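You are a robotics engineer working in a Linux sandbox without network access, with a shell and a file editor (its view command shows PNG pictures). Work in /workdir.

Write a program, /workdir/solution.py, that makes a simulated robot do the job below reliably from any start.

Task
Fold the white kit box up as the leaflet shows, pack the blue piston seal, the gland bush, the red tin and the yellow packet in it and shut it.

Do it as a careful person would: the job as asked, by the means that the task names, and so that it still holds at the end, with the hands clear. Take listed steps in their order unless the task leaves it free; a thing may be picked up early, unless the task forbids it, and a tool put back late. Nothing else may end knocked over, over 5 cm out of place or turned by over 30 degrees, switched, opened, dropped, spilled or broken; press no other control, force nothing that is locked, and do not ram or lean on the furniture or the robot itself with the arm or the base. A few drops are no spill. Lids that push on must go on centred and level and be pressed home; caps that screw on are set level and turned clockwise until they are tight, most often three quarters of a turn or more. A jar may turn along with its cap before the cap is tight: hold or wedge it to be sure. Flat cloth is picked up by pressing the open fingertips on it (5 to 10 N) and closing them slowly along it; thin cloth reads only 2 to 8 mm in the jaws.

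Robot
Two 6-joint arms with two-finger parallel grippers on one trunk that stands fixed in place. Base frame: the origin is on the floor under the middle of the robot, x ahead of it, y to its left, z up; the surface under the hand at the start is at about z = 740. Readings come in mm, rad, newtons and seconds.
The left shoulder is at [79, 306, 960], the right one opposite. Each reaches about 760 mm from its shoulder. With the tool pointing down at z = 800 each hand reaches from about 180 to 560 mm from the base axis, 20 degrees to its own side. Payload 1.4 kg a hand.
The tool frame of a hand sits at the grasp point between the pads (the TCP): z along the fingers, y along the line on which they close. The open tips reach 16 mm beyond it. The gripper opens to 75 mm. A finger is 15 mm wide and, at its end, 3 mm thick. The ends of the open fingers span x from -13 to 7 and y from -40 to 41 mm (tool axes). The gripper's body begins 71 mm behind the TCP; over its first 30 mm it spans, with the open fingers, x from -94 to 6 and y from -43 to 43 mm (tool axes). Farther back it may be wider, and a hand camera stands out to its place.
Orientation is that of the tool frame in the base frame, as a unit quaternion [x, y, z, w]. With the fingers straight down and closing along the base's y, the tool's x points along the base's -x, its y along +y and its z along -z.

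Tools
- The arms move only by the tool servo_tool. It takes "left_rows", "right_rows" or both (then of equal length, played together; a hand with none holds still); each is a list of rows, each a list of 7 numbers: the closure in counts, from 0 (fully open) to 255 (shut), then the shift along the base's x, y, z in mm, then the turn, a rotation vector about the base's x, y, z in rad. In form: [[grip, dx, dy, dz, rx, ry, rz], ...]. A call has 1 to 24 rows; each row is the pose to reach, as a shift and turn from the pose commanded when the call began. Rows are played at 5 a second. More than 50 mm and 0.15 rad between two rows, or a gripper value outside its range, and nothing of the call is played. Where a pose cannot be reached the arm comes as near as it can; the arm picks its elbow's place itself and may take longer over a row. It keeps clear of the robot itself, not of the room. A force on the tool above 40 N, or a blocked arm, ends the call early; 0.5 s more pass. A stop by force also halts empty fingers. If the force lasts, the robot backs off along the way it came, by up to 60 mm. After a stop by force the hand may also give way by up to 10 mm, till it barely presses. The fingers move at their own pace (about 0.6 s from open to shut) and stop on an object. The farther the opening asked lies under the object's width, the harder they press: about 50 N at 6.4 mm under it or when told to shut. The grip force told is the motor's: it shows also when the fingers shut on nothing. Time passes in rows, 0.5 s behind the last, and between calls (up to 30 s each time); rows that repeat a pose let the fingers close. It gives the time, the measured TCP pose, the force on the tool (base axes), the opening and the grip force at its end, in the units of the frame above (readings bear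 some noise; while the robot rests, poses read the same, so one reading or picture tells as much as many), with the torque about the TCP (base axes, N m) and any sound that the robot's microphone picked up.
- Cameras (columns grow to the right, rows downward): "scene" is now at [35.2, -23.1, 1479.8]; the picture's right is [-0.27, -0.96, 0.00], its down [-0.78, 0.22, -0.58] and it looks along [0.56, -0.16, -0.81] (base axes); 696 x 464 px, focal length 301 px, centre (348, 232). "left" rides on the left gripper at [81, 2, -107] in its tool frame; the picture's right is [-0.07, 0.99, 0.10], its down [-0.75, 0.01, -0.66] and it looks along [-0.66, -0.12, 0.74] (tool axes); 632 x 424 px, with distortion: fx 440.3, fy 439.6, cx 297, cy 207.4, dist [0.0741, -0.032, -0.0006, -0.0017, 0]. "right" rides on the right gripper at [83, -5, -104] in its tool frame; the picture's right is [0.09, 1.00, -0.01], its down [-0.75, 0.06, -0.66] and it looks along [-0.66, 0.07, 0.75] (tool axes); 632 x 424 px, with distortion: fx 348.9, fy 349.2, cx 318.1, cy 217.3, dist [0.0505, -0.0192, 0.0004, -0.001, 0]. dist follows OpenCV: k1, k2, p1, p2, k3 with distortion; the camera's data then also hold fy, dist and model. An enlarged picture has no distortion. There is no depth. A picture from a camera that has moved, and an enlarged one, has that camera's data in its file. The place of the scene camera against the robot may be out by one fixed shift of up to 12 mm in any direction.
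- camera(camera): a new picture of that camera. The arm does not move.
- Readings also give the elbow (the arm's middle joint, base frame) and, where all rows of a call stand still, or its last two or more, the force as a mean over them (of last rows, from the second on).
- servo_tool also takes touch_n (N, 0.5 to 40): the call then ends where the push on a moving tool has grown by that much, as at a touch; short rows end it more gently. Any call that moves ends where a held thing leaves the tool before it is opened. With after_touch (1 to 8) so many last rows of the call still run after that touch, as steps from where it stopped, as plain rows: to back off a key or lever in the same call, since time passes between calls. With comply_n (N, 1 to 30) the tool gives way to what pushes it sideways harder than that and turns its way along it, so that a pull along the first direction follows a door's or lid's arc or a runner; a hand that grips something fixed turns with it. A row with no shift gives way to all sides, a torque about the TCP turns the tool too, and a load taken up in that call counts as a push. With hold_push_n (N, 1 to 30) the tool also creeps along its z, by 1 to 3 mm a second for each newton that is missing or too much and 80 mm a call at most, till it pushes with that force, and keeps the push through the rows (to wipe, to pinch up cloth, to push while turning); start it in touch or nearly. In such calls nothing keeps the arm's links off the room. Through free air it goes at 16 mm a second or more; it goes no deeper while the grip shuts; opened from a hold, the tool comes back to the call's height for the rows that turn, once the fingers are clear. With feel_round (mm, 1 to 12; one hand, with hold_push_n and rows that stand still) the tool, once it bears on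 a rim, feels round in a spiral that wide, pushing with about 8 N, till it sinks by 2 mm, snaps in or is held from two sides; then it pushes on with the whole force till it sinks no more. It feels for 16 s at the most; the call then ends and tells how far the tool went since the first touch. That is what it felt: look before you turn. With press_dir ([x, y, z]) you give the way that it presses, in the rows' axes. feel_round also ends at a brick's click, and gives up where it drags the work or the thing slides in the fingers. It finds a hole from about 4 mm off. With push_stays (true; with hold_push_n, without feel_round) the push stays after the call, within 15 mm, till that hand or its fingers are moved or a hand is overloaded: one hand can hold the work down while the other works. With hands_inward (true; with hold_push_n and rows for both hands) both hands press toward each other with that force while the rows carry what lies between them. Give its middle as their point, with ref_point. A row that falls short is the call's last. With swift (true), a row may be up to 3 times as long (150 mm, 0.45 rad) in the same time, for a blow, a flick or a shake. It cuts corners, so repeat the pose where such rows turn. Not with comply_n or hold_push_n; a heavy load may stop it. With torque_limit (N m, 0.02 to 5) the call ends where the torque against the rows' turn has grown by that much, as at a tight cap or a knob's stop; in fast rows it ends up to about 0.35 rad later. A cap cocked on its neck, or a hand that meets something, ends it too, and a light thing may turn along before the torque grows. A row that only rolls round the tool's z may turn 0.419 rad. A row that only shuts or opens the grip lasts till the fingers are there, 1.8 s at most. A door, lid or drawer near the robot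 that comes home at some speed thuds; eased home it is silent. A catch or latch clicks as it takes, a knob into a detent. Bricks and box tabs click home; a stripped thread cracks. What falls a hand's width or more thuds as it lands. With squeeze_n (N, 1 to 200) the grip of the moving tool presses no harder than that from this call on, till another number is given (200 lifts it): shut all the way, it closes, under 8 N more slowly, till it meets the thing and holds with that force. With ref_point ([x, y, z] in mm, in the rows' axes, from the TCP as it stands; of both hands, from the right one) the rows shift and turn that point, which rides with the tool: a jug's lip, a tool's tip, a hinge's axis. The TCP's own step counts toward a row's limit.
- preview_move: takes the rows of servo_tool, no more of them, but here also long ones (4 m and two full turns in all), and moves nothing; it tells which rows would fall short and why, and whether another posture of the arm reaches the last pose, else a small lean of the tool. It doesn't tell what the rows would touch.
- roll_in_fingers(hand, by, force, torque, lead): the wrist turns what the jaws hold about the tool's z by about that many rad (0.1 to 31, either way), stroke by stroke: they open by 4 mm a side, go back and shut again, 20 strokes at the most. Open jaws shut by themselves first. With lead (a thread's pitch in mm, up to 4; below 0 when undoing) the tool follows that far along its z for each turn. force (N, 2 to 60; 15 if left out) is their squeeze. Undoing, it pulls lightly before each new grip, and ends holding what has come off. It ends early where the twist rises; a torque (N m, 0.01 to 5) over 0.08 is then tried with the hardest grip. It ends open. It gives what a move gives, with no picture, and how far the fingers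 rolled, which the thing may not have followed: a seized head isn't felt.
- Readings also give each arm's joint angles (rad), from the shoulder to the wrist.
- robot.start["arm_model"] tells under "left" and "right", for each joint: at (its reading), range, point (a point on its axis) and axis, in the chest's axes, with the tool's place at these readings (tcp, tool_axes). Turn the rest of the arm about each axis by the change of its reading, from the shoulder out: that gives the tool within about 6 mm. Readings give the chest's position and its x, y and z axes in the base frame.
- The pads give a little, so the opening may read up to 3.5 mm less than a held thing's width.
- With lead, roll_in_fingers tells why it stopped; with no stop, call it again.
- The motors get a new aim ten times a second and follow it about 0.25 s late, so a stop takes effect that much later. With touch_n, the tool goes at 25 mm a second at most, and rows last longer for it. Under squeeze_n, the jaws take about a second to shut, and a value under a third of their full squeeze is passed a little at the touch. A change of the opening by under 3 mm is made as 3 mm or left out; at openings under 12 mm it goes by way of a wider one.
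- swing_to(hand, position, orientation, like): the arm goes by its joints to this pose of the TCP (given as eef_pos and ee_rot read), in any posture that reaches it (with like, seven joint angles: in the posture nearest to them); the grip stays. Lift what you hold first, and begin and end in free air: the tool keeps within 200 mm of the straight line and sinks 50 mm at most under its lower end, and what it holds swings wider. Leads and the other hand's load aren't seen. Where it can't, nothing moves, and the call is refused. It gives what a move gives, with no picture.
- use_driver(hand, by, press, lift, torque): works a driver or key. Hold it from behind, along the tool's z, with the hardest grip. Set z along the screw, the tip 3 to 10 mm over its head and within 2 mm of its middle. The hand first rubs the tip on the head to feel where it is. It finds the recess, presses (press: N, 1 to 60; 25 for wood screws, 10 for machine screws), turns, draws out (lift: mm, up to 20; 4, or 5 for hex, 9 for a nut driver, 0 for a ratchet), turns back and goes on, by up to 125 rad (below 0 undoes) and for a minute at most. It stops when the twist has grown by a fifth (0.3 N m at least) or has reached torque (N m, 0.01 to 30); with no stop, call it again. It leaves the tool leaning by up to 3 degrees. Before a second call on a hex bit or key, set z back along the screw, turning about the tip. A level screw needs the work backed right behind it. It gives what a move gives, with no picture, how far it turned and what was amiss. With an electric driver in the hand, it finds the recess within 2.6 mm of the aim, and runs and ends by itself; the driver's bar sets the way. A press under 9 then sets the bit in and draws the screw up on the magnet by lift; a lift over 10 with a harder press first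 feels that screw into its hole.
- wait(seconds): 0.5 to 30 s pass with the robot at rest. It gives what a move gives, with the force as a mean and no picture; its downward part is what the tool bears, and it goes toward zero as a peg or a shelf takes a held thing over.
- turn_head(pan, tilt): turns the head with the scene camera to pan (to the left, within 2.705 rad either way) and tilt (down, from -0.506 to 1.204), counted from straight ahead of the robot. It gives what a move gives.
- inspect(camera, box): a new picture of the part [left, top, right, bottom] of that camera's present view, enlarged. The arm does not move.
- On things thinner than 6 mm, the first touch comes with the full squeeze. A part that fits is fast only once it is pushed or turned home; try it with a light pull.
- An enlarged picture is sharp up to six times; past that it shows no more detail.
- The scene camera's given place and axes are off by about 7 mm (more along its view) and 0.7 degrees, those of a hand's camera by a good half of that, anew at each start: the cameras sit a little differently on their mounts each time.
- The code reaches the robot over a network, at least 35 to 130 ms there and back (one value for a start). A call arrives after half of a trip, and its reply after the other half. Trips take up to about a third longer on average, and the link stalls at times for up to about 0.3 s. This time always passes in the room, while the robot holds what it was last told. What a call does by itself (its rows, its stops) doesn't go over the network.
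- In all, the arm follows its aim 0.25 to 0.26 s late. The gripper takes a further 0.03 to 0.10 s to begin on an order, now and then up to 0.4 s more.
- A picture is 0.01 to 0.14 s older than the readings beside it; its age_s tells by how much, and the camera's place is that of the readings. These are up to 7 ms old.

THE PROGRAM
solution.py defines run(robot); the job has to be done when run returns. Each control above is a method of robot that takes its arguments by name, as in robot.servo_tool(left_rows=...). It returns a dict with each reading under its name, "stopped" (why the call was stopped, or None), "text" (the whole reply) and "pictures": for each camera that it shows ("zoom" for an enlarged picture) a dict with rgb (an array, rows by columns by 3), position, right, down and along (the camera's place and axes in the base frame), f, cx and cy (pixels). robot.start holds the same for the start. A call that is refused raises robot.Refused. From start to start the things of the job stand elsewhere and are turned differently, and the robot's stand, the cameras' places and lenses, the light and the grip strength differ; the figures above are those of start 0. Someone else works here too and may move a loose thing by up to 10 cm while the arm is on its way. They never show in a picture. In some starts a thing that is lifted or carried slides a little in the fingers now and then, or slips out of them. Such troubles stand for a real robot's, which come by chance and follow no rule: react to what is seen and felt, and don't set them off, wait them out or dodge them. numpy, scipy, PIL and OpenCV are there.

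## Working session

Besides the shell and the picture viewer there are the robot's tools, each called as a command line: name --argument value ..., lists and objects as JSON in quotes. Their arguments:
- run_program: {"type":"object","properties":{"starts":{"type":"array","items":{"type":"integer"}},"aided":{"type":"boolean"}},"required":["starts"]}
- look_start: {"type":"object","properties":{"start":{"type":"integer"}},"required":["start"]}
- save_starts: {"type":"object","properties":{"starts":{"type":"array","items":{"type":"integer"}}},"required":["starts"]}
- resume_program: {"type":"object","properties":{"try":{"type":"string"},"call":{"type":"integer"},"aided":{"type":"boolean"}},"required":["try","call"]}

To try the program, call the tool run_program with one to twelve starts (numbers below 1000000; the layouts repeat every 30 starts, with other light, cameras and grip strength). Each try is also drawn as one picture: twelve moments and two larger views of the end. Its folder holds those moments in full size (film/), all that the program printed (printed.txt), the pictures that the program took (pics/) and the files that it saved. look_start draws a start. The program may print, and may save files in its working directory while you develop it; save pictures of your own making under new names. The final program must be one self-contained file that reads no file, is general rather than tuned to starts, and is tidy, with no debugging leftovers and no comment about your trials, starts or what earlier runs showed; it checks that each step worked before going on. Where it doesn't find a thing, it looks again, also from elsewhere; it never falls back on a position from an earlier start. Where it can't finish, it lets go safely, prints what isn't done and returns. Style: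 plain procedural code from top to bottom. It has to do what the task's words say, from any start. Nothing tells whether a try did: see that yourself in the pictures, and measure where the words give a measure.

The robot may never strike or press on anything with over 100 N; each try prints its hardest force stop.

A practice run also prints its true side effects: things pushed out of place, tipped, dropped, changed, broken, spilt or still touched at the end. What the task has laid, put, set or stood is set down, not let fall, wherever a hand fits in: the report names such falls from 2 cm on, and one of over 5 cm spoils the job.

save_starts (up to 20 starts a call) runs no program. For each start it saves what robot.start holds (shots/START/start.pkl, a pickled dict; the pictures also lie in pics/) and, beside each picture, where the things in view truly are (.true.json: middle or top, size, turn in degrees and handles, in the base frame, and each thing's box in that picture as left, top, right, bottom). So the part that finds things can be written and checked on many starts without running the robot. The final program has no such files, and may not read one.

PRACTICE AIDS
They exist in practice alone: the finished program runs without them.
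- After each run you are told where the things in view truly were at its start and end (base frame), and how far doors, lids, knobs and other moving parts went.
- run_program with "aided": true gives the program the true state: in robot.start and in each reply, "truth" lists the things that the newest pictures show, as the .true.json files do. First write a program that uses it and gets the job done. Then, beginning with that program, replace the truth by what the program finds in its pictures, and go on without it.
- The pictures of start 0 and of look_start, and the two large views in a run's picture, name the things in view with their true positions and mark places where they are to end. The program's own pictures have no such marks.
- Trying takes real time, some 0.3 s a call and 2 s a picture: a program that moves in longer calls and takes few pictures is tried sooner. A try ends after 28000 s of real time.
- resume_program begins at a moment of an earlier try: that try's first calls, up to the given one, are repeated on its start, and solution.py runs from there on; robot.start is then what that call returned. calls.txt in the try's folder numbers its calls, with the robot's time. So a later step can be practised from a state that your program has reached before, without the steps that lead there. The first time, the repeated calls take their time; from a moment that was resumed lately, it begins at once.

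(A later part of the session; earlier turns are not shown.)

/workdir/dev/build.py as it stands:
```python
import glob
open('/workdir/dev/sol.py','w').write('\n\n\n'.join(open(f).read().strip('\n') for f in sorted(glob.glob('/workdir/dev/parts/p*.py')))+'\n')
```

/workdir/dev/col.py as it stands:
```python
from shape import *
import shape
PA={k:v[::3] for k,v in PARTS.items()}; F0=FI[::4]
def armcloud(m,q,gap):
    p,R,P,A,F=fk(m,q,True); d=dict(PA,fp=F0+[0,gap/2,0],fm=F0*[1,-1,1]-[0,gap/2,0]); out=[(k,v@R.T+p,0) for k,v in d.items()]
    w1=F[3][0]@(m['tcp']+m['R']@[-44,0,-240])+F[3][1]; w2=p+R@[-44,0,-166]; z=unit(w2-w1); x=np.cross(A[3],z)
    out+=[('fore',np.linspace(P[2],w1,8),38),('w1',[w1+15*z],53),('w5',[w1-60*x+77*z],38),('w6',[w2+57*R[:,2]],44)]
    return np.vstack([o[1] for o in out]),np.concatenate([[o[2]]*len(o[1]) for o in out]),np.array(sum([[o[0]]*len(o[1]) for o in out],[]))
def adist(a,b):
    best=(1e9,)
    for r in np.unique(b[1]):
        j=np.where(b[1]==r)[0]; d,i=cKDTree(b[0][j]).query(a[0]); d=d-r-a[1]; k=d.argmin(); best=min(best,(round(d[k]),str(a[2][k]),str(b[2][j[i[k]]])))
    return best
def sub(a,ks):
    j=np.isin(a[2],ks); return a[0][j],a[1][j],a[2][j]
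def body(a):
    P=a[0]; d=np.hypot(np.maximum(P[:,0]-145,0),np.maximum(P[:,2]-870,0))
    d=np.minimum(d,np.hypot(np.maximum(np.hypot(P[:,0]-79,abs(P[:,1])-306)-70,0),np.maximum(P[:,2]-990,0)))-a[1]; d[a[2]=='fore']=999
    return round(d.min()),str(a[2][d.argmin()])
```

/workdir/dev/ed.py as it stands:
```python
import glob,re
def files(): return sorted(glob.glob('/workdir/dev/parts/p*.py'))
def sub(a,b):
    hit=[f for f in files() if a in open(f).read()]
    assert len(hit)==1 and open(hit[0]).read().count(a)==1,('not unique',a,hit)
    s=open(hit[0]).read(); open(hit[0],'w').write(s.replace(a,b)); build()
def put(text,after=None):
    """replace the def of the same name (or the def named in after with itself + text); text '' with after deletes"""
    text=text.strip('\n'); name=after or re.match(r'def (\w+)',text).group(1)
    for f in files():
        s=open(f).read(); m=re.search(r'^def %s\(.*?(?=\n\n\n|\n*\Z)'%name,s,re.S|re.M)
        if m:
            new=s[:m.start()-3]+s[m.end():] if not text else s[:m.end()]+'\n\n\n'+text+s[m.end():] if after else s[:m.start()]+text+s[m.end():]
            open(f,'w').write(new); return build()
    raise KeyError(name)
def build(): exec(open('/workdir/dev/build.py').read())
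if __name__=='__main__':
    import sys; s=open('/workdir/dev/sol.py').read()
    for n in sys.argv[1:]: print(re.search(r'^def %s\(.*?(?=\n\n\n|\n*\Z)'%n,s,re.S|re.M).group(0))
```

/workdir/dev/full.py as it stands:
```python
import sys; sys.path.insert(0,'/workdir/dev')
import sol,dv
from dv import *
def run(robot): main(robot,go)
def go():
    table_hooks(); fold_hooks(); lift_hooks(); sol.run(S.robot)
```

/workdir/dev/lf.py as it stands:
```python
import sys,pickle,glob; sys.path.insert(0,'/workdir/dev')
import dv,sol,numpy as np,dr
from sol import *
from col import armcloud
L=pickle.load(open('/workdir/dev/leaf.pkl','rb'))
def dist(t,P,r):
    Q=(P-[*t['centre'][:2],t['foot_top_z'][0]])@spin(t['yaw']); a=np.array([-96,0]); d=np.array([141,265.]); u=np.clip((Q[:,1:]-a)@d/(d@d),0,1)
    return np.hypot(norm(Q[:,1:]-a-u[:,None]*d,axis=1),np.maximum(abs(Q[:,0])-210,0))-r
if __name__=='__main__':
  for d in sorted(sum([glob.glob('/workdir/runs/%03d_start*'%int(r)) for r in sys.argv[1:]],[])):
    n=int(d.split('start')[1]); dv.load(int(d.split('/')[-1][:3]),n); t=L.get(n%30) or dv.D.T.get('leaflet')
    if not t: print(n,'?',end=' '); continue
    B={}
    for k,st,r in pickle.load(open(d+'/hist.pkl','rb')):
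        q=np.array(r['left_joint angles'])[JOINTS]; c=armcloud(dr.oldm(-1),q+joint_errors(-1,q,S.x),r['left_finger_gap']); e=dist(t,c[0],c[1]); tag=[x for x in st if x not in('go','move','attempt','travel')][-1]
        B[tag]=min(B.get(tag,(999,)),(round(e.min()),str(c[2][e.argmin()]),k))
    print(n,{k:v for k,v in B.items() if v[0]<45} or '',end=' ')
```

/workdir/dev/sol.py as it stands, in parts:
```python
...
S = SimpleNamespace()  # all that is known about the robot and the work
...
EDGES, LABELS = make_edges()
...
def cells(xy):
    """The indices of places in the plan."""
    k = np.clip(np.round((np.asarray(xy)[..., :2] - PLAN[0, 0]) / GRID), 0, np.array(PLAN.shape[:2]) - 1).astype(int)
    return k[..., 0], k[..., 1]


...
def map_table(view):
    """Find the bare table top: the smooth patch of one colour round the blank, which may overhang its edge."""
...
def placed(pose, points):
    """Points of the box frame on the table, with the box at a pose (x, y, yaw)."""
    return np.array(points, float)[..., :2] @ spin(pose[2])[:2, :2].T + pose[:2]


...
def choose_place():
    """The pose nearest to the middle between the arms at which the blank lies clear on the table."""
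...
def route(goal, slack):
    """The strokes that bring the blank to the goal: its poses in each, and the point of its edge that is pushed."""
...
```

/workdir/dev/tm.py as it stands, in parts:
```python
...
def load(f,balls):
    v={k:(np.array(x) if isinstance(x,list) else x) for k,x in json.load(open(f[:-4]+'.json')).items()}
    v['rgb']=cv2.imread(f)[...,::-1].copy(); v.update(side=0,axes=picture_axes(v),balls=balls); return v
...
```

View /tmp/a.png

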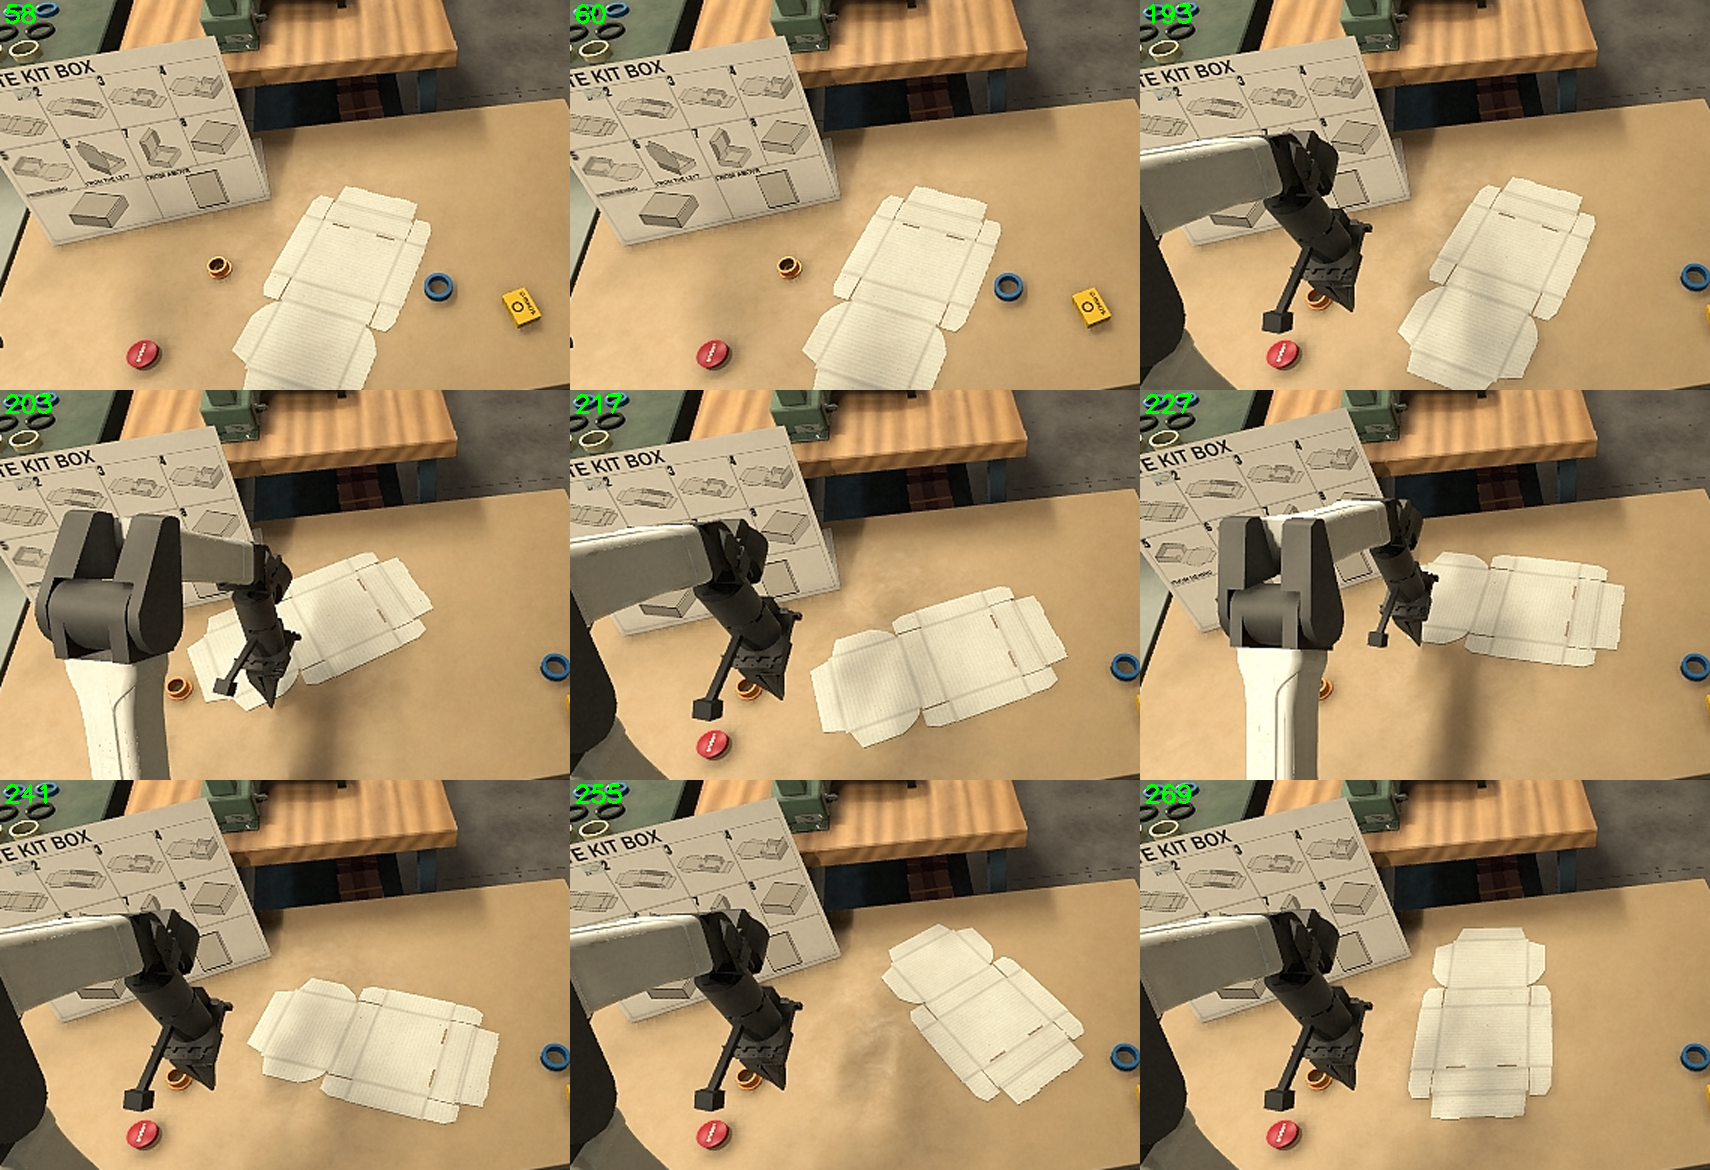

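```bash
cd /workdir && cmp solution.py dev/sol.py && wc -l solution.py && python3 dev/ed.py route
```

```text
2064 solution.py
def route(goal, slack):
    """The strokes that bring the blank to the goal: its poses in each, and the point of its edge that is pushed."""
    pose, turn, strokes = S.x[:3], wrap(goal[2] - S.x[2]), []
    shifts = np.stack(np.meshgrid(*[np.arange(-240, 241, 20)] * 2, [0]), -1).reshape(-1, 1, 3)
    count = int(abs(turn) / 48) + (abs(turn) > 4 * slack)
    for _ in range(count):
        options = []
        for x, y, pivot in [(129, -90, 176), (118, 210, -60)]:
            edge, poses = (x * np.sign(turn * y), y), swung(pose, pivot, turn / count)
            border = np.vstack([placed(p, EDGES[::9, 1:3]) for p in poses[::2]]) + shifts[..., :2]
            tips = np.array([placed(p, (1.15 * edge[0], y)) for p in poses]) + shifts[..., :2]
            stretch = np.min([abs(norm(tips - shoulder(s), axis=2) - 400).max(1) for s in HAND], 0)
            lack = [(8 - S.top[cells(border)].min(1)) / 2, 30 - S.top[cells(tips)].min(1), stretch - 150,
                    255 - tips[..., 0].min(1)]
            cost = 24 * np.maximum(lack, 0).sum(0) + (150 * shifts.any(2) + norm(shifts, axis=2)
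                                                      + norm((poses[-1] + shifts - goal)[..., :2], axis=2))[:, 0]
            options.append((cost.min(), poses + shifts[cost.argmin()], edge))
        _, poses, edge = min(options, key=lambda option: option[0])
        strokes += [(np.linspace(pose, poses[0], 7), None)] * bool(norm(poses[0] - pose) > 1) + [(poses, edge)]
        pose = poses[-1]
    if norm(pose[:2] - goal[:2]) > 12 * slack:
        strokes.append((np.linspace(pose, [*goal[:2], pose[2]], 7), None))
    return strokes
```

```bash
cd /workdir && grep -n "from_stand\|^def " solution.py | head -220
```

```text
30:def sn(a):
34:def cs(a):
38:def wrap(a):
42:def unit(v):
47:def bearing_of(v):
51:def rot(v):
56:def rotvec(R):
60:def spin(a):
64:def axes(z, x):
71:def about(point, turn):
79:def apply(M, p):
88:def mirrored(half):
92:def make_panels():
135:def box_frame(x):
142:def panel_frames(x):
151:def angle(name):
155:def at(*p):
160:def along(*v):
165:def tool(z, x=(0, -1, 0)):
179:def arm_model(start, s):
186:def forward(s, q):
197:def inverse(s, p, R, q, limits=(-9, 9)):
213:def stand(s, x):
221:def joint_errors(s, q, x):
228:def true_pose(s, q, x=None):
236:def true_inverse(s, tip, R, q):
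246:def read_pose(s):
250:def read_joints(s):
254:def gap(s):
258:def tip_now(s):
262:def aim(s):
266:def tip_jacobian(s, q):
271:def stiffness(s):
276:def push_now(s):
281:def call(name, **arguments):
289:def plan(paths, speed, ramp):
319:def make_rows(states, hands):
338:def command_afresh(s):
345:def move(paths, speed=40, ramp=3, **options):
377:def go(s, *path, **options):
381:def rise(s, height=75, opening=None):
390:def make_edges():
409:def edge_points(x, eye):
420:def arm_balls(s, q, own_camera=False):
436:def hidden(view, eye, P):
445:def picture_axes(picture):
449:def camera_pose(view, x, wobble=None):
460:def project(view, eye, R, P):
472:def in_picture(view, u, margin=5):
476:def take(s, points=None):
495:def channels(view):
504:def edge_maps(view, slack):
529:def visible_edges(view, x, eye, R):
547:def pixels_per_mm(view):
551:def support(view, x, slack, motions=None, panels=None):
570:def measure_edges(view, x, eye, R, reach):
590:def refine(views, x, cov, reaches=(4, 3, 2, 1.2, 1.2), start=None, play=.5):
628:def loosen(spreads):
637:def seek_pose(views, x, shift, turn, step):
653:def seek_angle(views, x, name, low, high):
666:def likely_front(views):
682:def plan_view(view, xy, height):
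692:def find_blank(view):
713:def upright(heading, lean=0):
718:def above(x, y, height):
722:def clear_view(*hands):
727:def stand_back(s):
735:def steady(view):
757:def see_blank():
771:def survey():
791:def feel_height(s):
807:def calibrate():
822:def fit_box(changed, hands, rocks, shift, turn, step):
846:def look(*changed, hands=()):
877:def disc(radius):
881:def morph(mask, operation, radius):
885:def cells(xy):
891:def covered(outlines):
898:def outlines(x):
902:def depth(mask):
907:def from_box():
912:def map_table(view):
931:    S.from_stand = depth(~np.isin(standing, standing[depth(standing > 0) > 25]))
934:def packet_stance(hull, eye):
948:def see_parts(view, middle=(440, 0), half=(330, 600)):
995:def find_parts(names):
1022:def shoulder(s):
1026:def trunk_room(s, tip, R):
1033:def stand_room(balls):
1036:    return (S.from_stand[cells(feet)] - balls[:, 3])[balls[:, 2] < S.x[TABLE] + 270].min(initial=0)
1039:def posture(s, tip, R):
1046:def travel(s, tip, R, opening=None, speed=45):
1064:def settle(s, goal=None):
1075:def free_room():
1080:def approach(s, name, place, leans=(15, 0, 28, -15, -27, 40, -36, -45), across=None, limit=np.inf):
1102:def long_side(name):
1106:def lay_flat(s, name):
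1119:def look_closely(s, name):
1150:def check_grip(s, name):
1156:def pick(s, name, R):
1171:def put(s, name, tip, R, height, shove=0):
1189:def hand_for(name):
1193:def draw_near(s, name):
1205:def sweep_out(s, name):
1214:def spot_aside(s, name, needed, lean):
1225:def bare_spot(name, near):
1232:def set_aside(name, needed):
1256:def placed(pose, points):
1261:def front_room(pose):
1266:def choose_place():
1278:def choose_lid_place():
1287:def swung(pose, pivot, turn):
1293:def route(goal, slack):
1318:def slide(poses, edge):
1344:def work_room(pose, front=-190):
1348:def advance_blank(strokes):
1371:def hold(s, x, y, force, out=31, ahead=12, turn=25, brace=(0, 0)):
1377:def park(*hands):
1381:def pin(s, x, y, force, **lean):
1392:def lift_edge(s, crease, out, length, camera, fold, inward, lean=0):
1420:def crank(s, crease, y, radius, fold, R, force):
1439:def lift_side(s, inward):
1446:def fold_side(s):
1454:def fold_ear(s, end):
1468:def fold_ears(s):
1479:def pin_for_front(s):
1483:def leave_edge():
1489:def lift_front(s, inward):
1500:def crease_top(s):
1518:def raise_front(s):
1535:def at_front(s, yz, opening, lean):
1541:def roll_front(s, tries):
1575:def latch_front(s):
1592:def leave_front(s, place, R, opening, speed):
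1599:def lid_frame(back, lid=0, wing=0, flap=0, s=1, tipped=0):
1606:def from_side(s, M, x, y, slant, opening, off=0, push=0, dip=0):
1612:def tip_box(s):
1626:def raise_lid(s):
1638:def take_lid(s):
1646:def twist_wings(s):
1663:def twist_flap(s):
1676:def on_lid(s, back, off=2):
1680:def lay_lid(s):
1688:def let_lid_up(s):
1694:def fold_wing(s):
1702:def set_tray_down(s):
1720:def see_packed():
1728:def free_spot(name, taken):
1734:def draw_off(s, name):
1746:def carry_in(name, spot):
1772:def at_corner(s, back, lid, y, lean, opening, push=(0, 0), shift=(0, 0)):
1779:def swing_lid_over(s):
1797:def shut_lid(s):
1833:def let_go():
1854:def attempt(action, *arguments):
1865:def insist(action, *arguments):
1871:def make_room():
1884:def look_at_front(s, *changed):
1895:def put_side_up(s):
1909:def turn_ears_in(s):
1919:def put_front_up(s):
1936:def lock_front(s):
1958:def put_lid_up(s):
1968:def bend_flap(s):
1977:def stand_wing_up(s):
1989:def fold_box():
2004:def pack(name):
2016:def shut_box(s):
2034:def begin(robot):
2047:def run(robot):
```

```bash
cd /workdir && sed -n 870,935p solution.py && sed -n 1020,1062p solution.py && sed -n 1250,1370p solution.py
```

```text
}
FLAT = 18  # the height of a part that lies flat
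PACKET = "yellow packet"
TIPPED = {name: (usual, np.multiply(spread, [1, 1, 1.5, 2.2, 2.2])) for name, (usual, spread) in PARTS.items()}
TIPPED[PACKET] = [47, .85, .18, 40, .88], [4, .4, .2, 18, .09]  # after a fall it may lie on any face


def disc(radius):
    return cv2.getStructuringElement(cv2.MORPH_ELLIPSE, (2 * int(radius) + 1,) * 2)


def morph(mask, operation, radius):
    return cv2.morphologyEx(mask.astype(np.uint8), operation, disc(radius)) > 0


def cells(xy):
    """The indices of places in the plan."""
    k = np.clip(np.round((np.asarray(xy)[..., :2] - PLAN[0, 0]) / GRID), 0, np.array(PLAN.shape[:2]) - 1).astype(int)
    return k[..., 0], k[..., 1]


def covered(outlines):
    mask = np.zeros(PLAN.shape[:2], np.uint8)
    for outline in outlines:
        cv2.fillPoly(mask, [np.stack(cells(outline)[::-1], -1).astype(np.int32)], 1)
    return mask > 0


def outlines(x):
    return [apply(F, np.pad(panel[3], ((0, 0), (0, 1)))) for F, panel in zip(panel_frames(x), PANELS.values())]


def depth(mask):
    """How far each cell of the plan lies inside the mask; below zero outside it."""
    return GRID * (distance_transform_edt(mask) - distance_transform_edt(~mask))


def from_box():
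    """How far each cell of the plan is from the box."""
    return -depth(covered(outlines(S.x)))


def map_table(view):
    """Find the bare table top: the smooth patch of one colour round the blank, which may overhang its edge."""
    rgb, shows = plan_view(view, PLAN, 0)
    light = np.log(cv2.GaussianBlur(rgb, (0, 0), 1) + 25)
    blank = covered(outlines(S.x))
    beside = shows & (abs(depth(blank) + 40) < 20)
    change = light - np.median(light[beside], 0)
    slope = np.hypot(*np.gradient(light, axis=(0, 1))).max(2)
    bare = morph((slope < .008 + 2 * np.median(slope[beside])) & (abs(change).max(2) < .7), cv2.MORPH_OPEN, 4)
    labels = label(bare)[0]
    top = np.zeros_like(bare)
    for k in np.unique(labels[bare & beside]):
        tint = np.median(change[(labels == k) & beside], 0)
        if np.ptp(tint) + abs(tint).max() / 3 < (.2 if np.mean(labels[beside] == k) > .08 else .09):
            top |= labels == k
    hull = covered([cv2.convexHull(PLAN[top].astype(np.float32))[:, 0]])
    S.top = depth(binary_fill_holes(morph(top | blank, cv2.MORPH_CLOSE, 14)) | hull & ~shows) + 8
    S.from_edge = depth(hull) + 8
    standing = label((S.top <= 0) & (S.from_edge >= 30))[0]
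    S.from_stand = depth(~np.isin(standing, standing[depth(standing > 0) > 25]))


def packet_stance(hull, eye):
    """The place of a packet that has this outline in the plan view from an eye, on whichever face it may lie."""


def shoulder(s):
    return S.model[s]["point"][0][:2]


def trunk_room(s, tip, R):
    """By how much a hand clears the robot's trunk and its shoulder."""
    P = tip + CORNERS @ R.T
    return min(norm(np.maximum(P * [1, -s, 1] - [145, 465, 870], 0), axis=1).min(),
               norm(P[:, :2] - shoulder(s), axis=1).min() - 90) - 28


def stand_room(balls):
    """By how much an arm's balls clear the leaflet's stand, which leans away from the robot."""
    feet = balls[:, :2] - .5 * (balls[:, 2:3] - S.x[TABLE]) * unit(balls[:, :2])
    return (S.from_stand[cells(feet)] - balls[:, 3])[balls[:, 2] < S.x[TABLE] + 270].min(initial=0)


def posture(s, tip, R):
    """Joint angles for a pose with the tool downward, and by how many degrees they miss its axes."""
    bearing = bearing_of(tip[:2] - 200 * R[:2, 2] - shoulder(s))
    roll = wrap(bearing - bearing_of(-R[:, 0]))
    return true_inverse(s, tip, R, rad([s * bearing, 25, 100, 55, 90, s * np.clip(roll, -110, 110)]))


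def travel(s, tip, R, opening=None, speed=45):
    """Swing a hand round its shoulder to a pose, keeping its height, between the leaflet's stand and the trunk."""
    path, start, (goal, lean) = [], aim(s)[0], posture(s, tip, R)
    if lean > 30:
        raise Stuck(f"the {HAND[s]} hand cannot reach {tip.round()}")
    for u in np.linspace(0, 1, 7)[1:]:
        q = S.arm[s]["q"] + u * (goal - S.arm[s]["q"])
        (p, Q, _), balls = true_pose(s, q), arm_balls(s, q)
        way = p[:2] - shoulder(s)
        pulls = np.arange(0, max(1, min(130, norm(way) - 180) * (u < 1)), 10)
        shifts = [np.r_[-pull * unit(way), start[2] + (tip[2] - start[2]) * u - p[2], 0] for pull in pulls]
        p += max(shifts, key=lambda shift: stand_room(balls + shift))[:3]
        while trunk_room(s, p, Q) < 0 and u < 1:
            p[0] += 10
        path.append((p, Q, opening))
    go(s, *path, speed=speed)


# ---------------------------------------------------------------- bringing the blank in front of the robot

DRAG = .55  # the largest share of a downward push that is needed to slide the card under it


def placed(pose, points):
    """Points of the box frame on the table, with the box at a pose (x, y, yaw)."""
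    return np.array(points, float)[..., :2] @ spin(pose[2])[:2, :2].T + pose[:2]


def front_room(pose):
    """How much table is left before the flat front panels, for the fingertip that lifts them."""
    return S.from_edge[cells(placed(pose, (-14, -167)))]


def choose_place():
    """The pose nearest to the middle between the arms at which the blank lies clear on the table."""
    def cost(pose):
        lid, front = (S.top[cells(placed(pose, points))].min()
                      for points in (EDGES[EDGES[:, 2] > 0, 1:3], [(-48, -180), (48, -170)]))
        lack = [2 * (22 - lid), 12 - front, 28 - front_room(pose)]
        return (((pose - [430, 0, -96]) / [12, 22, 3]) ** 2).sum() + np.maximum(lack, 0).sum()

    poses = np.stack(np.meshgrid([420, 430, 440, 452], np.arange(-130, 70, 10), np.arange(-102, -83, 3)), -1)
    return min(poses.reshape(-1, 3).astype(float), key=cost)


def choose_lid_place():
    """The pose of the tray for the work on its lid, with nothing standing where the wrists will be."""
    def cost(y):
        room = S.top[cells([(565, y - 265), (565, y + 265)])]
        return ((y - S.place[1] / 2) / 22) ** 2 + np.maximum(45 - room, 0).sum() / 2

    return np.array([352, min(range(-100, 101, 10), key=cost), -90.])


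def swung(pose, pivot, turn):
    """The poses of the blank as it turns about a point of its middle line."""
    return np.array([np.r_[placed(np.r_[placed(pose, (0, pivot)), yaw], (0, -pivot)), yaw]
                     for yaw in pose[2] + np.linspace(0, turn, 7)])


def route(goal, slack):
    """The strokes that bring the blank to the goal: its poses in each, and the point of its edge that is pushed."""
    pose, turn, strokes = S.x[:3], wrap(goal[2] - S.x[2]), []
    shifts = np.stack(np.meshgrid(*[np.arange(-240, 241, 20)] * 2, [0]), -1).reshape(-1, 1, 3)
    count = int(abs(turn) / 48) + (abs(turn) > 4 * slack)
    for _ in range(count):
        options = []
        for x, y, pivot in [(129, -90, 176), (118, 210, -60)]:
            edge, poses = (x * np.sign(turn * y), y), swung(pose, pivot, turn / count)
            border = np.vstack([placed(p, EDGES[::9, 1:3]) for p in poses[::2]]) + shifts[..., :2]
            tips = np.array([placed(p, (1.15 * edge[0], y)) for p in poses]) + shifts[..., :2]
            stretch = np.min([abs(norm(tips - shoulder(s), axis=2) - 400).max(1) for s in HAND], 0)
            lack = [(8 - S.top[cells(border)].min(1)) / 2, 30 - S.top[cells(tips)].min(1), stretch - 150,
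                    255 - tips[..., 0].min(1)]
            cost = 24 * np.maximum(lack, 0).sum(0) + (150 * shifts.any(2) + norm(shifts, axis=2)
                                                      + norm((poses[-1] + shifts - goal)[..., :2], axis=2))[:, 0]
            options.append((cost.min(), poses + shifts[cost.argmin()], edge))
        _, poses, edge = min(options, key=lambda option: option[0])
        strokes += [(np.linspace(pose, poses[0], 7), None)] * bool(norm(poses[0] - pose) > 1) + [(poses, edge)]
        pose = poses[-1]
    if norm(pose[:2] - goal[:2]) > 12 * slack:
        strokes.append((np.linspace(pose, [*goal[:2], pose[2]], 7), None))
    return strokes


def slide(poses, edge):
    """Make a stroke with shut fingertips: along the table against the blank's edge, or pressed on its floor."""
    if edge:
        outs = [26, *np.linspace(4, -6 - .3 * np.ptp(poses[:, 2]), 7)]
        spots = [placed(pose, (edge[0] + np.sign(edge[0]) * out, edge[1]))
                 for pose, out in zip(poses[[0, *range(7)]], outs)]
    else:
        spots = [placed(poses[0] + u * (poses[-1] - poses[0]), (0, 25)) for u in np.linspace(0, 1.02, 7)]
    tips, force, path = np.array([above(*spot, 1 if edge else 4) for spot in spots]), 3.5 if edge else 12, []
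    s = min(HAND, key=lambda k: abs(norm(spots - shoulder(k), axis=1) - 400).max())
    for tip, way in zip(tips, unit(np.gradient(tips, axis=0))):
        reach = tip[:2] - shoulder(s)
        lean = np.interp(norm(reach), [240, 400, 470, 660], [-27, 0, 0, 40])
        while trunk_room(s, tip, upright(bearing_of(reach), lean)) < 0 and lean > -36:
            lean -= 3
        path.append((tip, upright(bearing_of(reach), lean), 0, force * ((DRAG if edge else S.drag) * way - Z)))
    (first, R), (last, Q) = path[0][:2], path[-1][:2]
    stand_back(-s)
    go(s, *rise(s, 70))
    travel(s, first + 60 * Z, R, 0)
    go(s, (first + 12 * Z, R), (first, R), (first, R, 0, -force * Z), *path, path[-1], (last, Q, 0, -force * Z),
       (last, Q), (last - 6 * way + 20 * Z, Q), speed=11)
    S.x[:3] = poses[-1]
    stand_back(s)


def work_room(pose, front=-190):
    return covered([placed(pose, mirrored([(150, front), (178, front + 70), (178, 230), (90, 300)]))])


def advance_blank(strokes):
    """Clear the way for these strokes and the room for folding, then make the first stroke."""
    swept = [placed(pose, panel[3]) for poses, _ in strokes for pose in poses for panel in PANELS.values()]
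    finger_room = np.array([[1, .8], [1.3, .8], [1.3, 1.2], [1, 1.2]])
    swept += [placed(poses[0], edge * finger_room) for poses, edge in strokes if edge]
    needed = work_room(S.place) | work_room(S.lid_place, -90) | covered(swept)
    for name in sorted(PARTS, key=lambda name: -abs(S.parts[name][1])):
        if depth(needed)[cells(S.parts[name])] > -30:
            stand_back(-hand_for(name))
            set_aside(name, needed)
    for poses, edge in strokes[:1]:
        slide(poses, edge)
        see_blank()
        if not edge:
            too_far = (S.x[:2] - poses[-1, :2]) @ unit(poses[-1, :2] - poses[0, :2])
            S.drag = np.clip(S.drag - too_far / 60, .1, DRAG)


# ---------------------------------------------------------------- folding the tray

FRONT = ("front", "top", "inner")  # the panels of the double front wall
```

```bash
cd /workdir && cat dev/lf2.py && cat dev/ed.py && ls dev | tr '\n' ' '
```

```text
import sys,os; sys.path.insert(0,'/workdir/dev')
from lf import *
for d in sorted(sum([glob.glob('/workdir/runs/%03d_start*'%int(r)) for r in sys.argv[1:]],[])):
    if not os.path.exists(d+'/hist.pkl'): continue
    n=int(d.split('start')[1]); st=pickle.load(open(d+'/states.pkl','rb')); vars(S).update(pickle.loads(st[max(st)])[0]); H=pickle.load(open(d+'/hist.pkl','rb'))
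    ts=[x for k,_,r in H for x in r.get('truth',[]) if x['name']=='leaflet']; t=ts[0] if ts else L.get(n%30)
    neg=sorted({round(deg(np.arcsin(-true_pose(s,np.array(r[HAND[s]+'_joint angles'])[JOINTS])[1][2,0]))/9)*9 for k,stk,r in H if stk[-1:] and 'put' in stk and 'set_aside' in stk for s in HAND if r[HAND[s]+'_finger_gap']<55})
    if not t: print(d[14:],n%30,'?',neg); continue
    B={}; q0=None
    for k,stk,r in H:
        q=np.array(r['left_joint angles'])[JOINTS]; tag=([x for x in stk if x not in('go','move','attempt','travel','g','call')] or [''])[-1]
        if q0 is not None and abs(q-q0).max()>.01:
            for p in np.linspace(q0,q,2+int(abs(q-q0).max()/.15))[1:]:
                c=armcloud(dr.oldm(-1),p+joint_errors(-1,p,S.x),r['left_finger_gap']); e=dist(t,c[0],c[1])
                B[tag]=min(B.get(tag,(999,)),(round(e.min()),str(c[2][e.argmin()]),k))
        q0=q
    print(d[14:],n%30,'moved',round(norm(np.subtract(ts[0]['centre'],ts[-1]['centre']))) if ts else '?',neg,{k:v for k,v in B.items() if v[0]<25} or '')
import glob,re
def files(): return sorted(glob.glob('/workdir/dev/parts/p*.py'))
def sub(a,b):
    hit=[f for f in files() if a in open(f).read()]
    assert len(hit)==1 and open(hit[0]).read().count(a)==1,('not unique',a,hit)
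    s=open(hit[0]).read(); open(hit[0],'w').write(s.replace(a,b)); build()
def put(text,after=None):
    """replace the def of the same name (or the def named in after with itself + text); text '' with after deletes"""
    text=text.strip('\n'); name=after or re.match(r'def (\w+)',text).group(1)
    for f in files():
        s=open(f).read(); m=re.search(r'^def %s\(.*?(?=\n\n\n|\n*\Z)'%name,s,re.S|re.M)
        if m:
            new=s[:m.start()-3]+s[m.end():] if not text else s[:m.end()]+'\n\n\n'+text+s[m.end():] if after else s[:m.start()]+text+s[m.end():]
            open(f,'w').write(new); return build()
    raise KeyError(name)
def build(): exec(open('/workdir/dev/build.py').read())
if __name__=='__main__':
    import sys; s=open('/workdir/dev/sol.py').read()
    for n in sys.argv[1:]: print(re.search(r'^def %s\(.*?(?=\n\n\n|\n*\Z)'%n,s,re.S|re.M).group(0))
H.npy __pycache__ au.py build.py bx.py cand_118.py cand_120.py cand_125.py cand_127.py col.py cst.py dr.py dry.py dv.py ed.py edge.py ev.py fe153.npy fin.py fin2.py full.py good_095.py good_107.py good_112.py hh.py hs.py kin.py lay.py leaf.pkl lf.py lf2.py lg.py mo.py mont.py nm.py old_roll.txt opt.py parts pb.pkl pb.py pb0.py peek.py pk.py pm.py ra.py res.py rl.py sa.txt sb.txt shape.py sl.py sol.py st.py tm.py tops.pkl topv.py tv.py up.py v.py vis0.py vp.py vv.py 
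```

```bash
cd /workdir && cat dev/topv.py; cat dev/lf.py | head -30; cat dev/lg.py | head -60; ls runs | tail -30 | tr '\n' ' '
```

```text
import sys,glob,pickle,os; sys.path.insert(0,'/workdir/dev')
import sol,dv,numpy as np,cv2
from sol import *
ims=[]
for a in sys.argv[1:]:
    r,s=a.split('_'); V=dv.load(int(r),s)
    v=[v for v in V if v['side']==0 and v['f']<400][0]
    S.x=v.get('fit',[w for w in V if 'fit' in w][0]['fit']).copy()
    map_table(v); rgb,shows=plan_view(v,PLAN,0); rgb[S.from_stand<0]*=[1,.3,.3]
    im=cv2.resize(np.clip(rgb,0,255).astype(np.uint8)[...,::-1],None,fx=3,fy=3,interpolation=cv2.INTER_CUBIC)
    cs_,_=cv2.findContours((cv2.resize(S.top.astype(np.float32),None,fx=3,fy=3)>0).astype(np.uint8),cv2.RETR_LIST,cv2.CHAIN_APPROX_NONE)
    cv2.drawContours(im,cs_,-1,(0,255,0),1)
    for p in PANELS.values():
        P=(placed(S.place,p[3])-PLAN[0,0])/GRID*3+1
        cv2.polylines(im,[P[:,::-1].round().astype(np.int32)],True,(0,0,255),1)
    im=np.ascontiguousarray(im[::-1,::-1]); cv2.putText(im,a,(4,24),0,.8,(0,255,0),2); ims.append(im)
while len(ims)%3: ims.append(0*ims[0])
im=np.vstack([np.hstack(ims[i:i+3]) for i in range(0,len(ims),3)]); k=min(1,1900/im.shape[1])
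cv2.imwrite('/tmp/a.png',cv2.resize(im,None,fx=k,fy=k,interpolation=cv2.INTER_AREA))
import sys,pickle,glob; sys.path.insert(0,'/workdir/dev')
import dv,sol,numpy as np,dr
from sol import *
from col import armcloud
L=pickle.load(open('/workdir/dev/leaf.pkl','rb'))
def dist(t,P,r):
    Q=(P-[*t['centre'][:2],t['foot_top_z'][0]])@spin(t['yaw']); a=np.array([-96,0]); d=np.array([141,265.]); u=np.clip((Q[:,1:]-a)@d/(d@d),0,1)
    return np.hypot(norm(Q[:,1:]-a-u[:,None]*d,axis=1),np.maximum(abs(Q[:,0])-210,0))-r
if __name__=='__main__':
  for d in sorted(sum([glob.glob('/workdir/runs/%03d_start*'%int(r)) for r in sys.argv[1:]],[])):
    n=int(d.split('start')[1]); dv.load(int(d.split('/')[-1][:3]),n); t=L.get(n%30) or dv.D.T.get('leaflet')
    if not t: print(n,'?',end=' '); continue
    B={}
    for k,st,r in pickle.load(open(d+'/hist.pkl','rb')):
        q=np.array(r['left_joint angles'])[JOINTS]; c=armcloud(dr.oldm(-1),q+joint_errors(-1,q,S.x),r['left_finger_gap']); e=dist(t,c[0],c[1]); tag=[x for x in st if x not in('go','move','attempt','travel')][-1]
        B[tag]=min(B.get(tag,(999,)),(round(e.min()),str(c[2][e.argmin()]),k))
    print(n,{k:v for k,v in B.items() if v[0]<45} or '',end=' ')
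"""compact logs: lg.py run [starts] ; one line a start, anomalies only"""
import sys,glob,re
OPT=sys.argv; FULL='-f' in sys.argv; sys.argv=[a for a in sys.argv if a[0]!='-']
run=int(sys.argv[1]); ds=[f'/workdir/runs/{run:03d}_start{n}' for n in sys.argv[2:]] or sorted(glob.glob(f'/workdir/runs/{run:03d}_start*'))
for d in ds:
    o=[]; prev=[]
    for l in open(d+'/log.txt').read().split('\n'):
        w=l.split()
        if not w: continue
        sq=lambda t:re.sub(r'\[ ','[',re.sub(r'\s+',' ',re.sub(r'(\d)\.\d?(?=[ \]])',r'\1',t)))
        if w[0]=='STOP' and 'left the tool' in l: o.append(w[1]+'lt')
        elif 'click' in l and w[0]=='NOTE': o.append('click'*l.count('click'))
        elif len(w)>1 and w[1]=='look':
            rest=l.split(']',1)[1].split(); rest=[re.sub(r'(-?\d+)/(-?\d+)',lambda m:m.group(2) if abs(int(m.group(1))-int(m.group(2)))<7 else m.group(0),x) for x in rest]
            rest=[x for x in rest if x not in prev or '/' not in x]; prev=l.split()
            if rest: o.append(w[0]+':'+' '.join(rest)+(' '+w[3] if float(w[3])<.58 else ''))
        elif len(w)>1 and w[1] in('close','put','calibrate','make_room'): pass
        elif w[0]=='LIFT': o.append('^'+str(max(int(x.split('/')[0]) for x in w[2:])))
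        elif len(w)>1 and w[1]=='pick': o.append('pick'+w[-1])
        elif len(w)>1 and w[1]=='blank': o.append(sq('='+l[l.index('['):]))
        elif len(w)>1 and w[1] in('slide','place'): o.append(sq(l[l.index(' ')+1:l.index(']')+1]).replace('slide None','D').replace('slide','T'))
        elif len(w)>1 and w[1] in('crease_top','roll_front','tip_box','raise_lid','twist_wings','twist_flap','shut_lid','end'): o.append(re.sub(r' (L|R|LF|RF|LB|RB)(8[6-9]|9[0-2])\b','',sq(l.split('|')[0])).replace(',','').strip())
        elif w[0]=='PRINT' and 'stopped in row' in l: o.append(w[1])
        else: o.append('\n  '+l.split('(the readings')[0].split('Not done')[0][:150]+'\n ')
    o=[x for i,x in enumerate(o) if not(x.startswith(('\n','place','=')) and x in o[:i]) and not('SHORT' in x and 'SHORT' in o[i-1])]
    if not FULL: o=[x[0] if x[:2] in('D ','T ') else x for x in o if x[0]!='=']
    if '-v' not in OPT:
        ok=r'(\d+:(L|R)(8[7-9]|9\d) (.F-3\d .B-3\d|.F(89|9\d) .B(8[6-9]|9\d))|\d+ roll_front .* F(8[7-9]|90) T9\d I5\d|\d+:F89|\d+ tip_box .* 1[2-6]\].*|\d+ raise_lid .* B(8[5-9]|90) Lid\d RW\d|\d+ twist_wings .* B3\d Lid0 LW5\d RW(5\d|6[0-2])|\d+:B3\d LW5\d RW(5\d|6[0-2])|\d+ twist_flap .*Fl(5[6-9]|6\d)|\d+:B3\d Fl(5[6-9]|6\d)/\?|\d+:B3\d( rock3\d|/\?)?|\s*SHORT \d+ ..twist_flap.. r row 17.*\s*|\d+lt)$'
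        o=[x for x in o if not re.match(ok,x)]; o=[re.sub(r' rock3\d$','',x).replace('pickg','g') for x in o]
    print('==',d.split('_')[-1],'; '.join(o))
122_start170 122_start171 122_start172 123_start164 123_start170 123_start172 124_start164 125_start170 125_start173 125_start174 125_start175 125_start176 125_start178 125_start179 125_start180 125_start181 125_start182 126_start216 127_start184 127_start185 127_start187 127_start188 127_start189 127_start190 127_start191 127_start192 127_start193 127_start194 127_start195 127_start197 
```

```bash
cd /workdir && cat > /tmp/rt.py <<'E'
import sys,glob,pickle,os,inspect; sys.path.insert(0,'/workdir/dev')
import sol,dv,numpy as np,cv2
from sol import *
src=inspect.getsource(sol.route).replace('def route','def route2').replace("255 - tips[..., 0].min(1)]","255 - tips[..., 0].min(1), (70 - S.from_stand[cells(border)].min(1)) / 3]")
exec(src,vars(sol))
seen=set()
for d in sorted(glob.glob('/workdir/runs/12[157]_start*')+glob.glob('/workdir/runs/11*_start*'))[::-1]:
    if not os.path.exists(d+'/states.pkl'): continue
    r,s=int(d.split('/')[-1][:3]),int(d.split('start')[1])
    if s%30 in seen: continue
    try:
        V=dv.load(r,s); v=[v for v in V if v['side']==0 and v['f']<400][0]
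        S.x=v.get('fit',[w for w in V if 'fit' in w][0]['fit']).copy()
    except Exception as e: continue
    seen.add(s%30)
    map_table(v); S.place=choose_place()
    def show(st): return ' '.join(('D' if e is None else 'T%d'%e[1])+str(p[-1].round().astype(int).tolist())+':%d'%min(S.from_stand[cells(placed(q,EDGES[::9,1:3]))].min() for q in p[1:]) for p,e in st)
    a,b=show(sol.route(S.place,1)),show(sol.route2(S.place,1))
    print(s,s%30,S.x[:3].round(),'same '+str(min([int(x.split(':')[1].split()[0]) for x in a.split(']')[1:]] or [0])) if a==b else '\n   '+a+'\n   '+b,flush=True)
E
timeout 500 python3 /tmp/rt.py
```

```text
197 17 [ 388.  -47. -108.] 
   T210[390, -39, -99]:44 D[430, -20, -99]:20
   T-90[382, -73, -99]:80 D[430, -20, -99]:20
195 15 [450. -19. -83.] 
   T-90[450, 19, -96]:-4 D[430, 0, -96]:5
   D[430, -99, -83]:22 T-90[430, -61, -96]:74 D[430, 0, -96]:25
194 14 [ 334.  109. -122.] 
   D[414, 89, -122]:46 T-90[388, 13, -96]:59 D[430, 0, -96]:95
   D[414, 49, -122]:74 T-90[388, -27, -96]:92 D[430, 0, -96]:95
193 13 [420. 169. -95.] same 36
192 12 [ 511.  -51. -133.] same 140
191 11 [ 435.  -59. -123.] 
   T-90[410, -118, -102]:32 D[430, -120, -102]:20
   D[415, -119, -123]:37 T-90[390, -178, -102]:76 D[430, -120, -102]:20
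190 10 [334.  62. -87.] 
   T210[333, 53, -96]:25 D[430, 0, -96]:35
   D[414, -38, -87]:23 T-90[414, -10, -96]:76 D[430, 0, -96]:72
189 9 [ 416.   54. -111.] same 145
188 8 [ 439. -117. -125.] same 17
187 7 [395.  92. -68.] 
   D[415, 12, -68]:8 T-90[403, 98, -96]:33 D[430, 0, -96]:45
   D[435, -48, -68]:12 T-90[423, 38, -96]:71 D[430, 0, -96]:78
185 5 [363. -10. -87.] same 73
184 4 [507. 156.  72.] 
   D[527, 136, 72]:79 T210[554, 170, 30]:33 D[494, 30, 30]:56 T210[537, 36, -12]:20 D[477, 36, -12]:21 T210[513, 13, -54]:43 T-90[480, 135, -96]:76 D[430, 0, -96]:108
   D[527, 76, 72]:91 T210[554, 110, 30]:73 D[494, -30, 30]:94 T210[537, -24, -12]:73 D[417, 16, -12]:74 T210[453, -7, -54]:92 T-90[420, 115, -96]:107 D[430, 0, -96]:132
182 2 [ 438.   22. -105.] 
   D[458, 42, -105]:59 T-90[453, 14, -96]:53 D[452, 0, -96]:58
   D[478, 22, -105]:72 T-90[473, -6, -96]:72 D[452, 0, -96]:65
181 1 [ 381.  128. -125.] same 107
180 0 [ 486. -213.   45.] 
   D[506, -193, 45]:82 T210[540, -176, 8]:80 D[460, -116, 8]:89 T210[497, -123, -28]:12 T-90[421, -42, -65]:-4 D[441, -142, -65]:8 T-90[429, -31, -102]:8 D[420, -60, -102]:8
   D[506, -193, 45]:82 T210[540, -176, 8]:80 D[440, -176, 8]:43 T210[477, -183, -28]:37 T-90[401, -102, -65]:32 D[441, -182, -65]:25 T-90[429, -71, -102]:21 D[420, -60, -102]:22
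179 29 [340. 101. -95.] same 5
178 28 [ 477.   -1. -119.] same 96
176 26 [367. -16. -77.] 
   D[407, -36, -77]:11 T-90[403, 21, -96]:8 D[430, 0, -96]:20
   D[407, -96, -77]:22 T-90[403, -39, -96]:68 D[430, 0, -96]:40
175 25 [419. -24. -98.] same 14
174 24 [431. 137. -72.] 
   T-90[422, 192, -90]:11 D[452, 30, -90]:32
   D[471, 17, -72]:39 T-90[462, 72, -90]:113 D[452, 30, -90]:128
173 23 [ 425.   64. -146.] 
   T210[443, 83, -121]:39 T-90[419, 10, -96]:26 D[430, 0, -96]:26
   T-90[372, 8, -121]:110 D[412, 48, -121]:82 T-90[388, -24, -96]:73 D[430, 0, -96]:30
170 20 [ 471.  -41. -119.] 
   T-90[452, -99, -99]:-4 D[430, -120, -99]:5
   D[451, -121, -119]:22 T-90[432, -179, -99]:76 D[430, -120, -99]:30
216 6 [307. 218. -68.] 
   D[347, 178, -68]:16 T210[351, 149, -96]:78 D[430, 0, -96]:150
   D[367, 158, -68]:20 T210[371, 129, -96]:100 D[430, 0, -96]:168
183 3 [ 427.  -74. -111.] 
   T-90[419, -101, -102]:28 D[440, -120, -102]:28
   D[447, -154, -111]:36 T-90[439, -181, -102]:80 D[440, -120, -102]:31
177 27 [329. 208. -94.] same 75
109 19 [340. -77. -85.] 
   D[440, -197, -85]:-8 T-90[444, -146, -102]:8 D[420, -130, -102]:8
   D[420, -277, -85]:11 T-90[424, -226, -102]:91 D[420, -130, -102]:8
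```

```bash
cd /workdir && sed -i 's|(70 - S.from_stand\[cells(border)\].min(1)) / 3|(1.7 * (y > 0) * abs(turn / count) - S.from_stand[cells(border)].min(1)) / 3|' /tmp/rt.py && timeout 500 python3 /tmp/rt.py
```

```text
197 17 [ 388.  -47. -108.] same 20
195 15 [450. -19. -83.] same -4
194 14 [ 334.  109. -122.] same 46
193 13 [420. 169. -95.] same 36
192 12 [ 511.  -51. -133.] same 140
191 11 [ 435.  -59. -123.] same 20
190 10 [334.  62. -87.] same 25
189 9 [ 416.   54. -111.] same 145
188 8 [ 439. -117. -125.] same 17
187 7 [395.  92. -68.] same 8
185 5 [363. -10. -87.] same 73
184 4 [507. 156.  72.] 
   D[527, 136, 72]:79 T210[554, 170, 30]:33 D[494, 30, 30]:56 T210[537, 36, -12]:20 D[477, 36, -12]:21 T210[513, 13, -54]:43 T-90[480, 135, -96]:76 D[430, 0, -96]:108
   D[527, 76, 72]:91 T210[554, 110, 30]:73 D[494, -30, 30]:94 T210[537, -24, -12]:73 D[417, 16, -12]:74 T210[453, -7, -54]:92 T-90[420, 115, -96]:107 D[430, 0, -96]:132
182 2 [ 438.   22. -105.] same 53
181 1 [ 381.  128. -125.] same 107
180 0 [ 486. -213.   45.] 
   D[506, -193, 45]:82 T210[540, -176, 8]:80 D[460, -116, 8]:89 T210[497, -123, -28]:12 T-90[421, -42, -65]:-4 D[441, -142, -65]:8 T-90[429, -31, -102]:8 D[420, -60, -102]:8
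   D[506, -193, 45]:82 T210[540, -176, 8]:80 D[440, -176, 8]:43 T210[477, -183, -28]:37 D[497, -203, -28]:28 T-90[421, -122, -65]:17 T-90[409, -11, -102]:24 D[420, -60, -102]:21
179 29 [340. 101. -95.] same 5
178 28 [ 477.   -1. -119.] same 96
176 26 [367. -16. -77.] same 8
175 25 [419. -24. -98.] same 14
174 24 [431. 137. -72.] same 11
173 23 [ 425.   64. -146.] same 26
170 20 [ 471.  -41. -119.] same -4
216 6 [307. 218. -68.] same 16
183 3 [ 427.  -74. -111.] same 28
177 27 [329. 208. -94.] same 75
109 19 [340. -77. -85.] same -8
```

```bash
cd /workdir/dev && cat > /tmp/e.py <<'E'
from ed import *
sub("for x, y, pivot in [(129, -90, 176), (118, 210, -60)]:","for x, y, pivot, drift in [(129, -90, 176, 0), (118, 210, -60, 1.7 * abs(turn / count))]:")
sub("255 - tips[..., 0].min(1)]","255 - tips[..., 0].min(1), (drift - S.from_stand[cells(border)].min(1)) / 3]")
E
PYTHONPATH=. python3 /tmp/e.py && cd .. && diff dev/sol.py dev/cand_127.py; awk 'length>120' dev/sol.py; cp dev/full.py solution.py
```

```text
1300c1300
<         for x, y, pivot, drift in [(129, -90, 176, 0), (118, 210, -60, 1.7 * abs(turn / count))]:
---
>         for x, y, pivot in [(129, -90, 176), (118, 210, -60)]:
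1306c1306
<                     255 - tips[..., 0].min(1), (drift - S.from_stand[cells(border)].min(1)) / 3]
---
>                     255 - tips[..., 0].min(1)]
```

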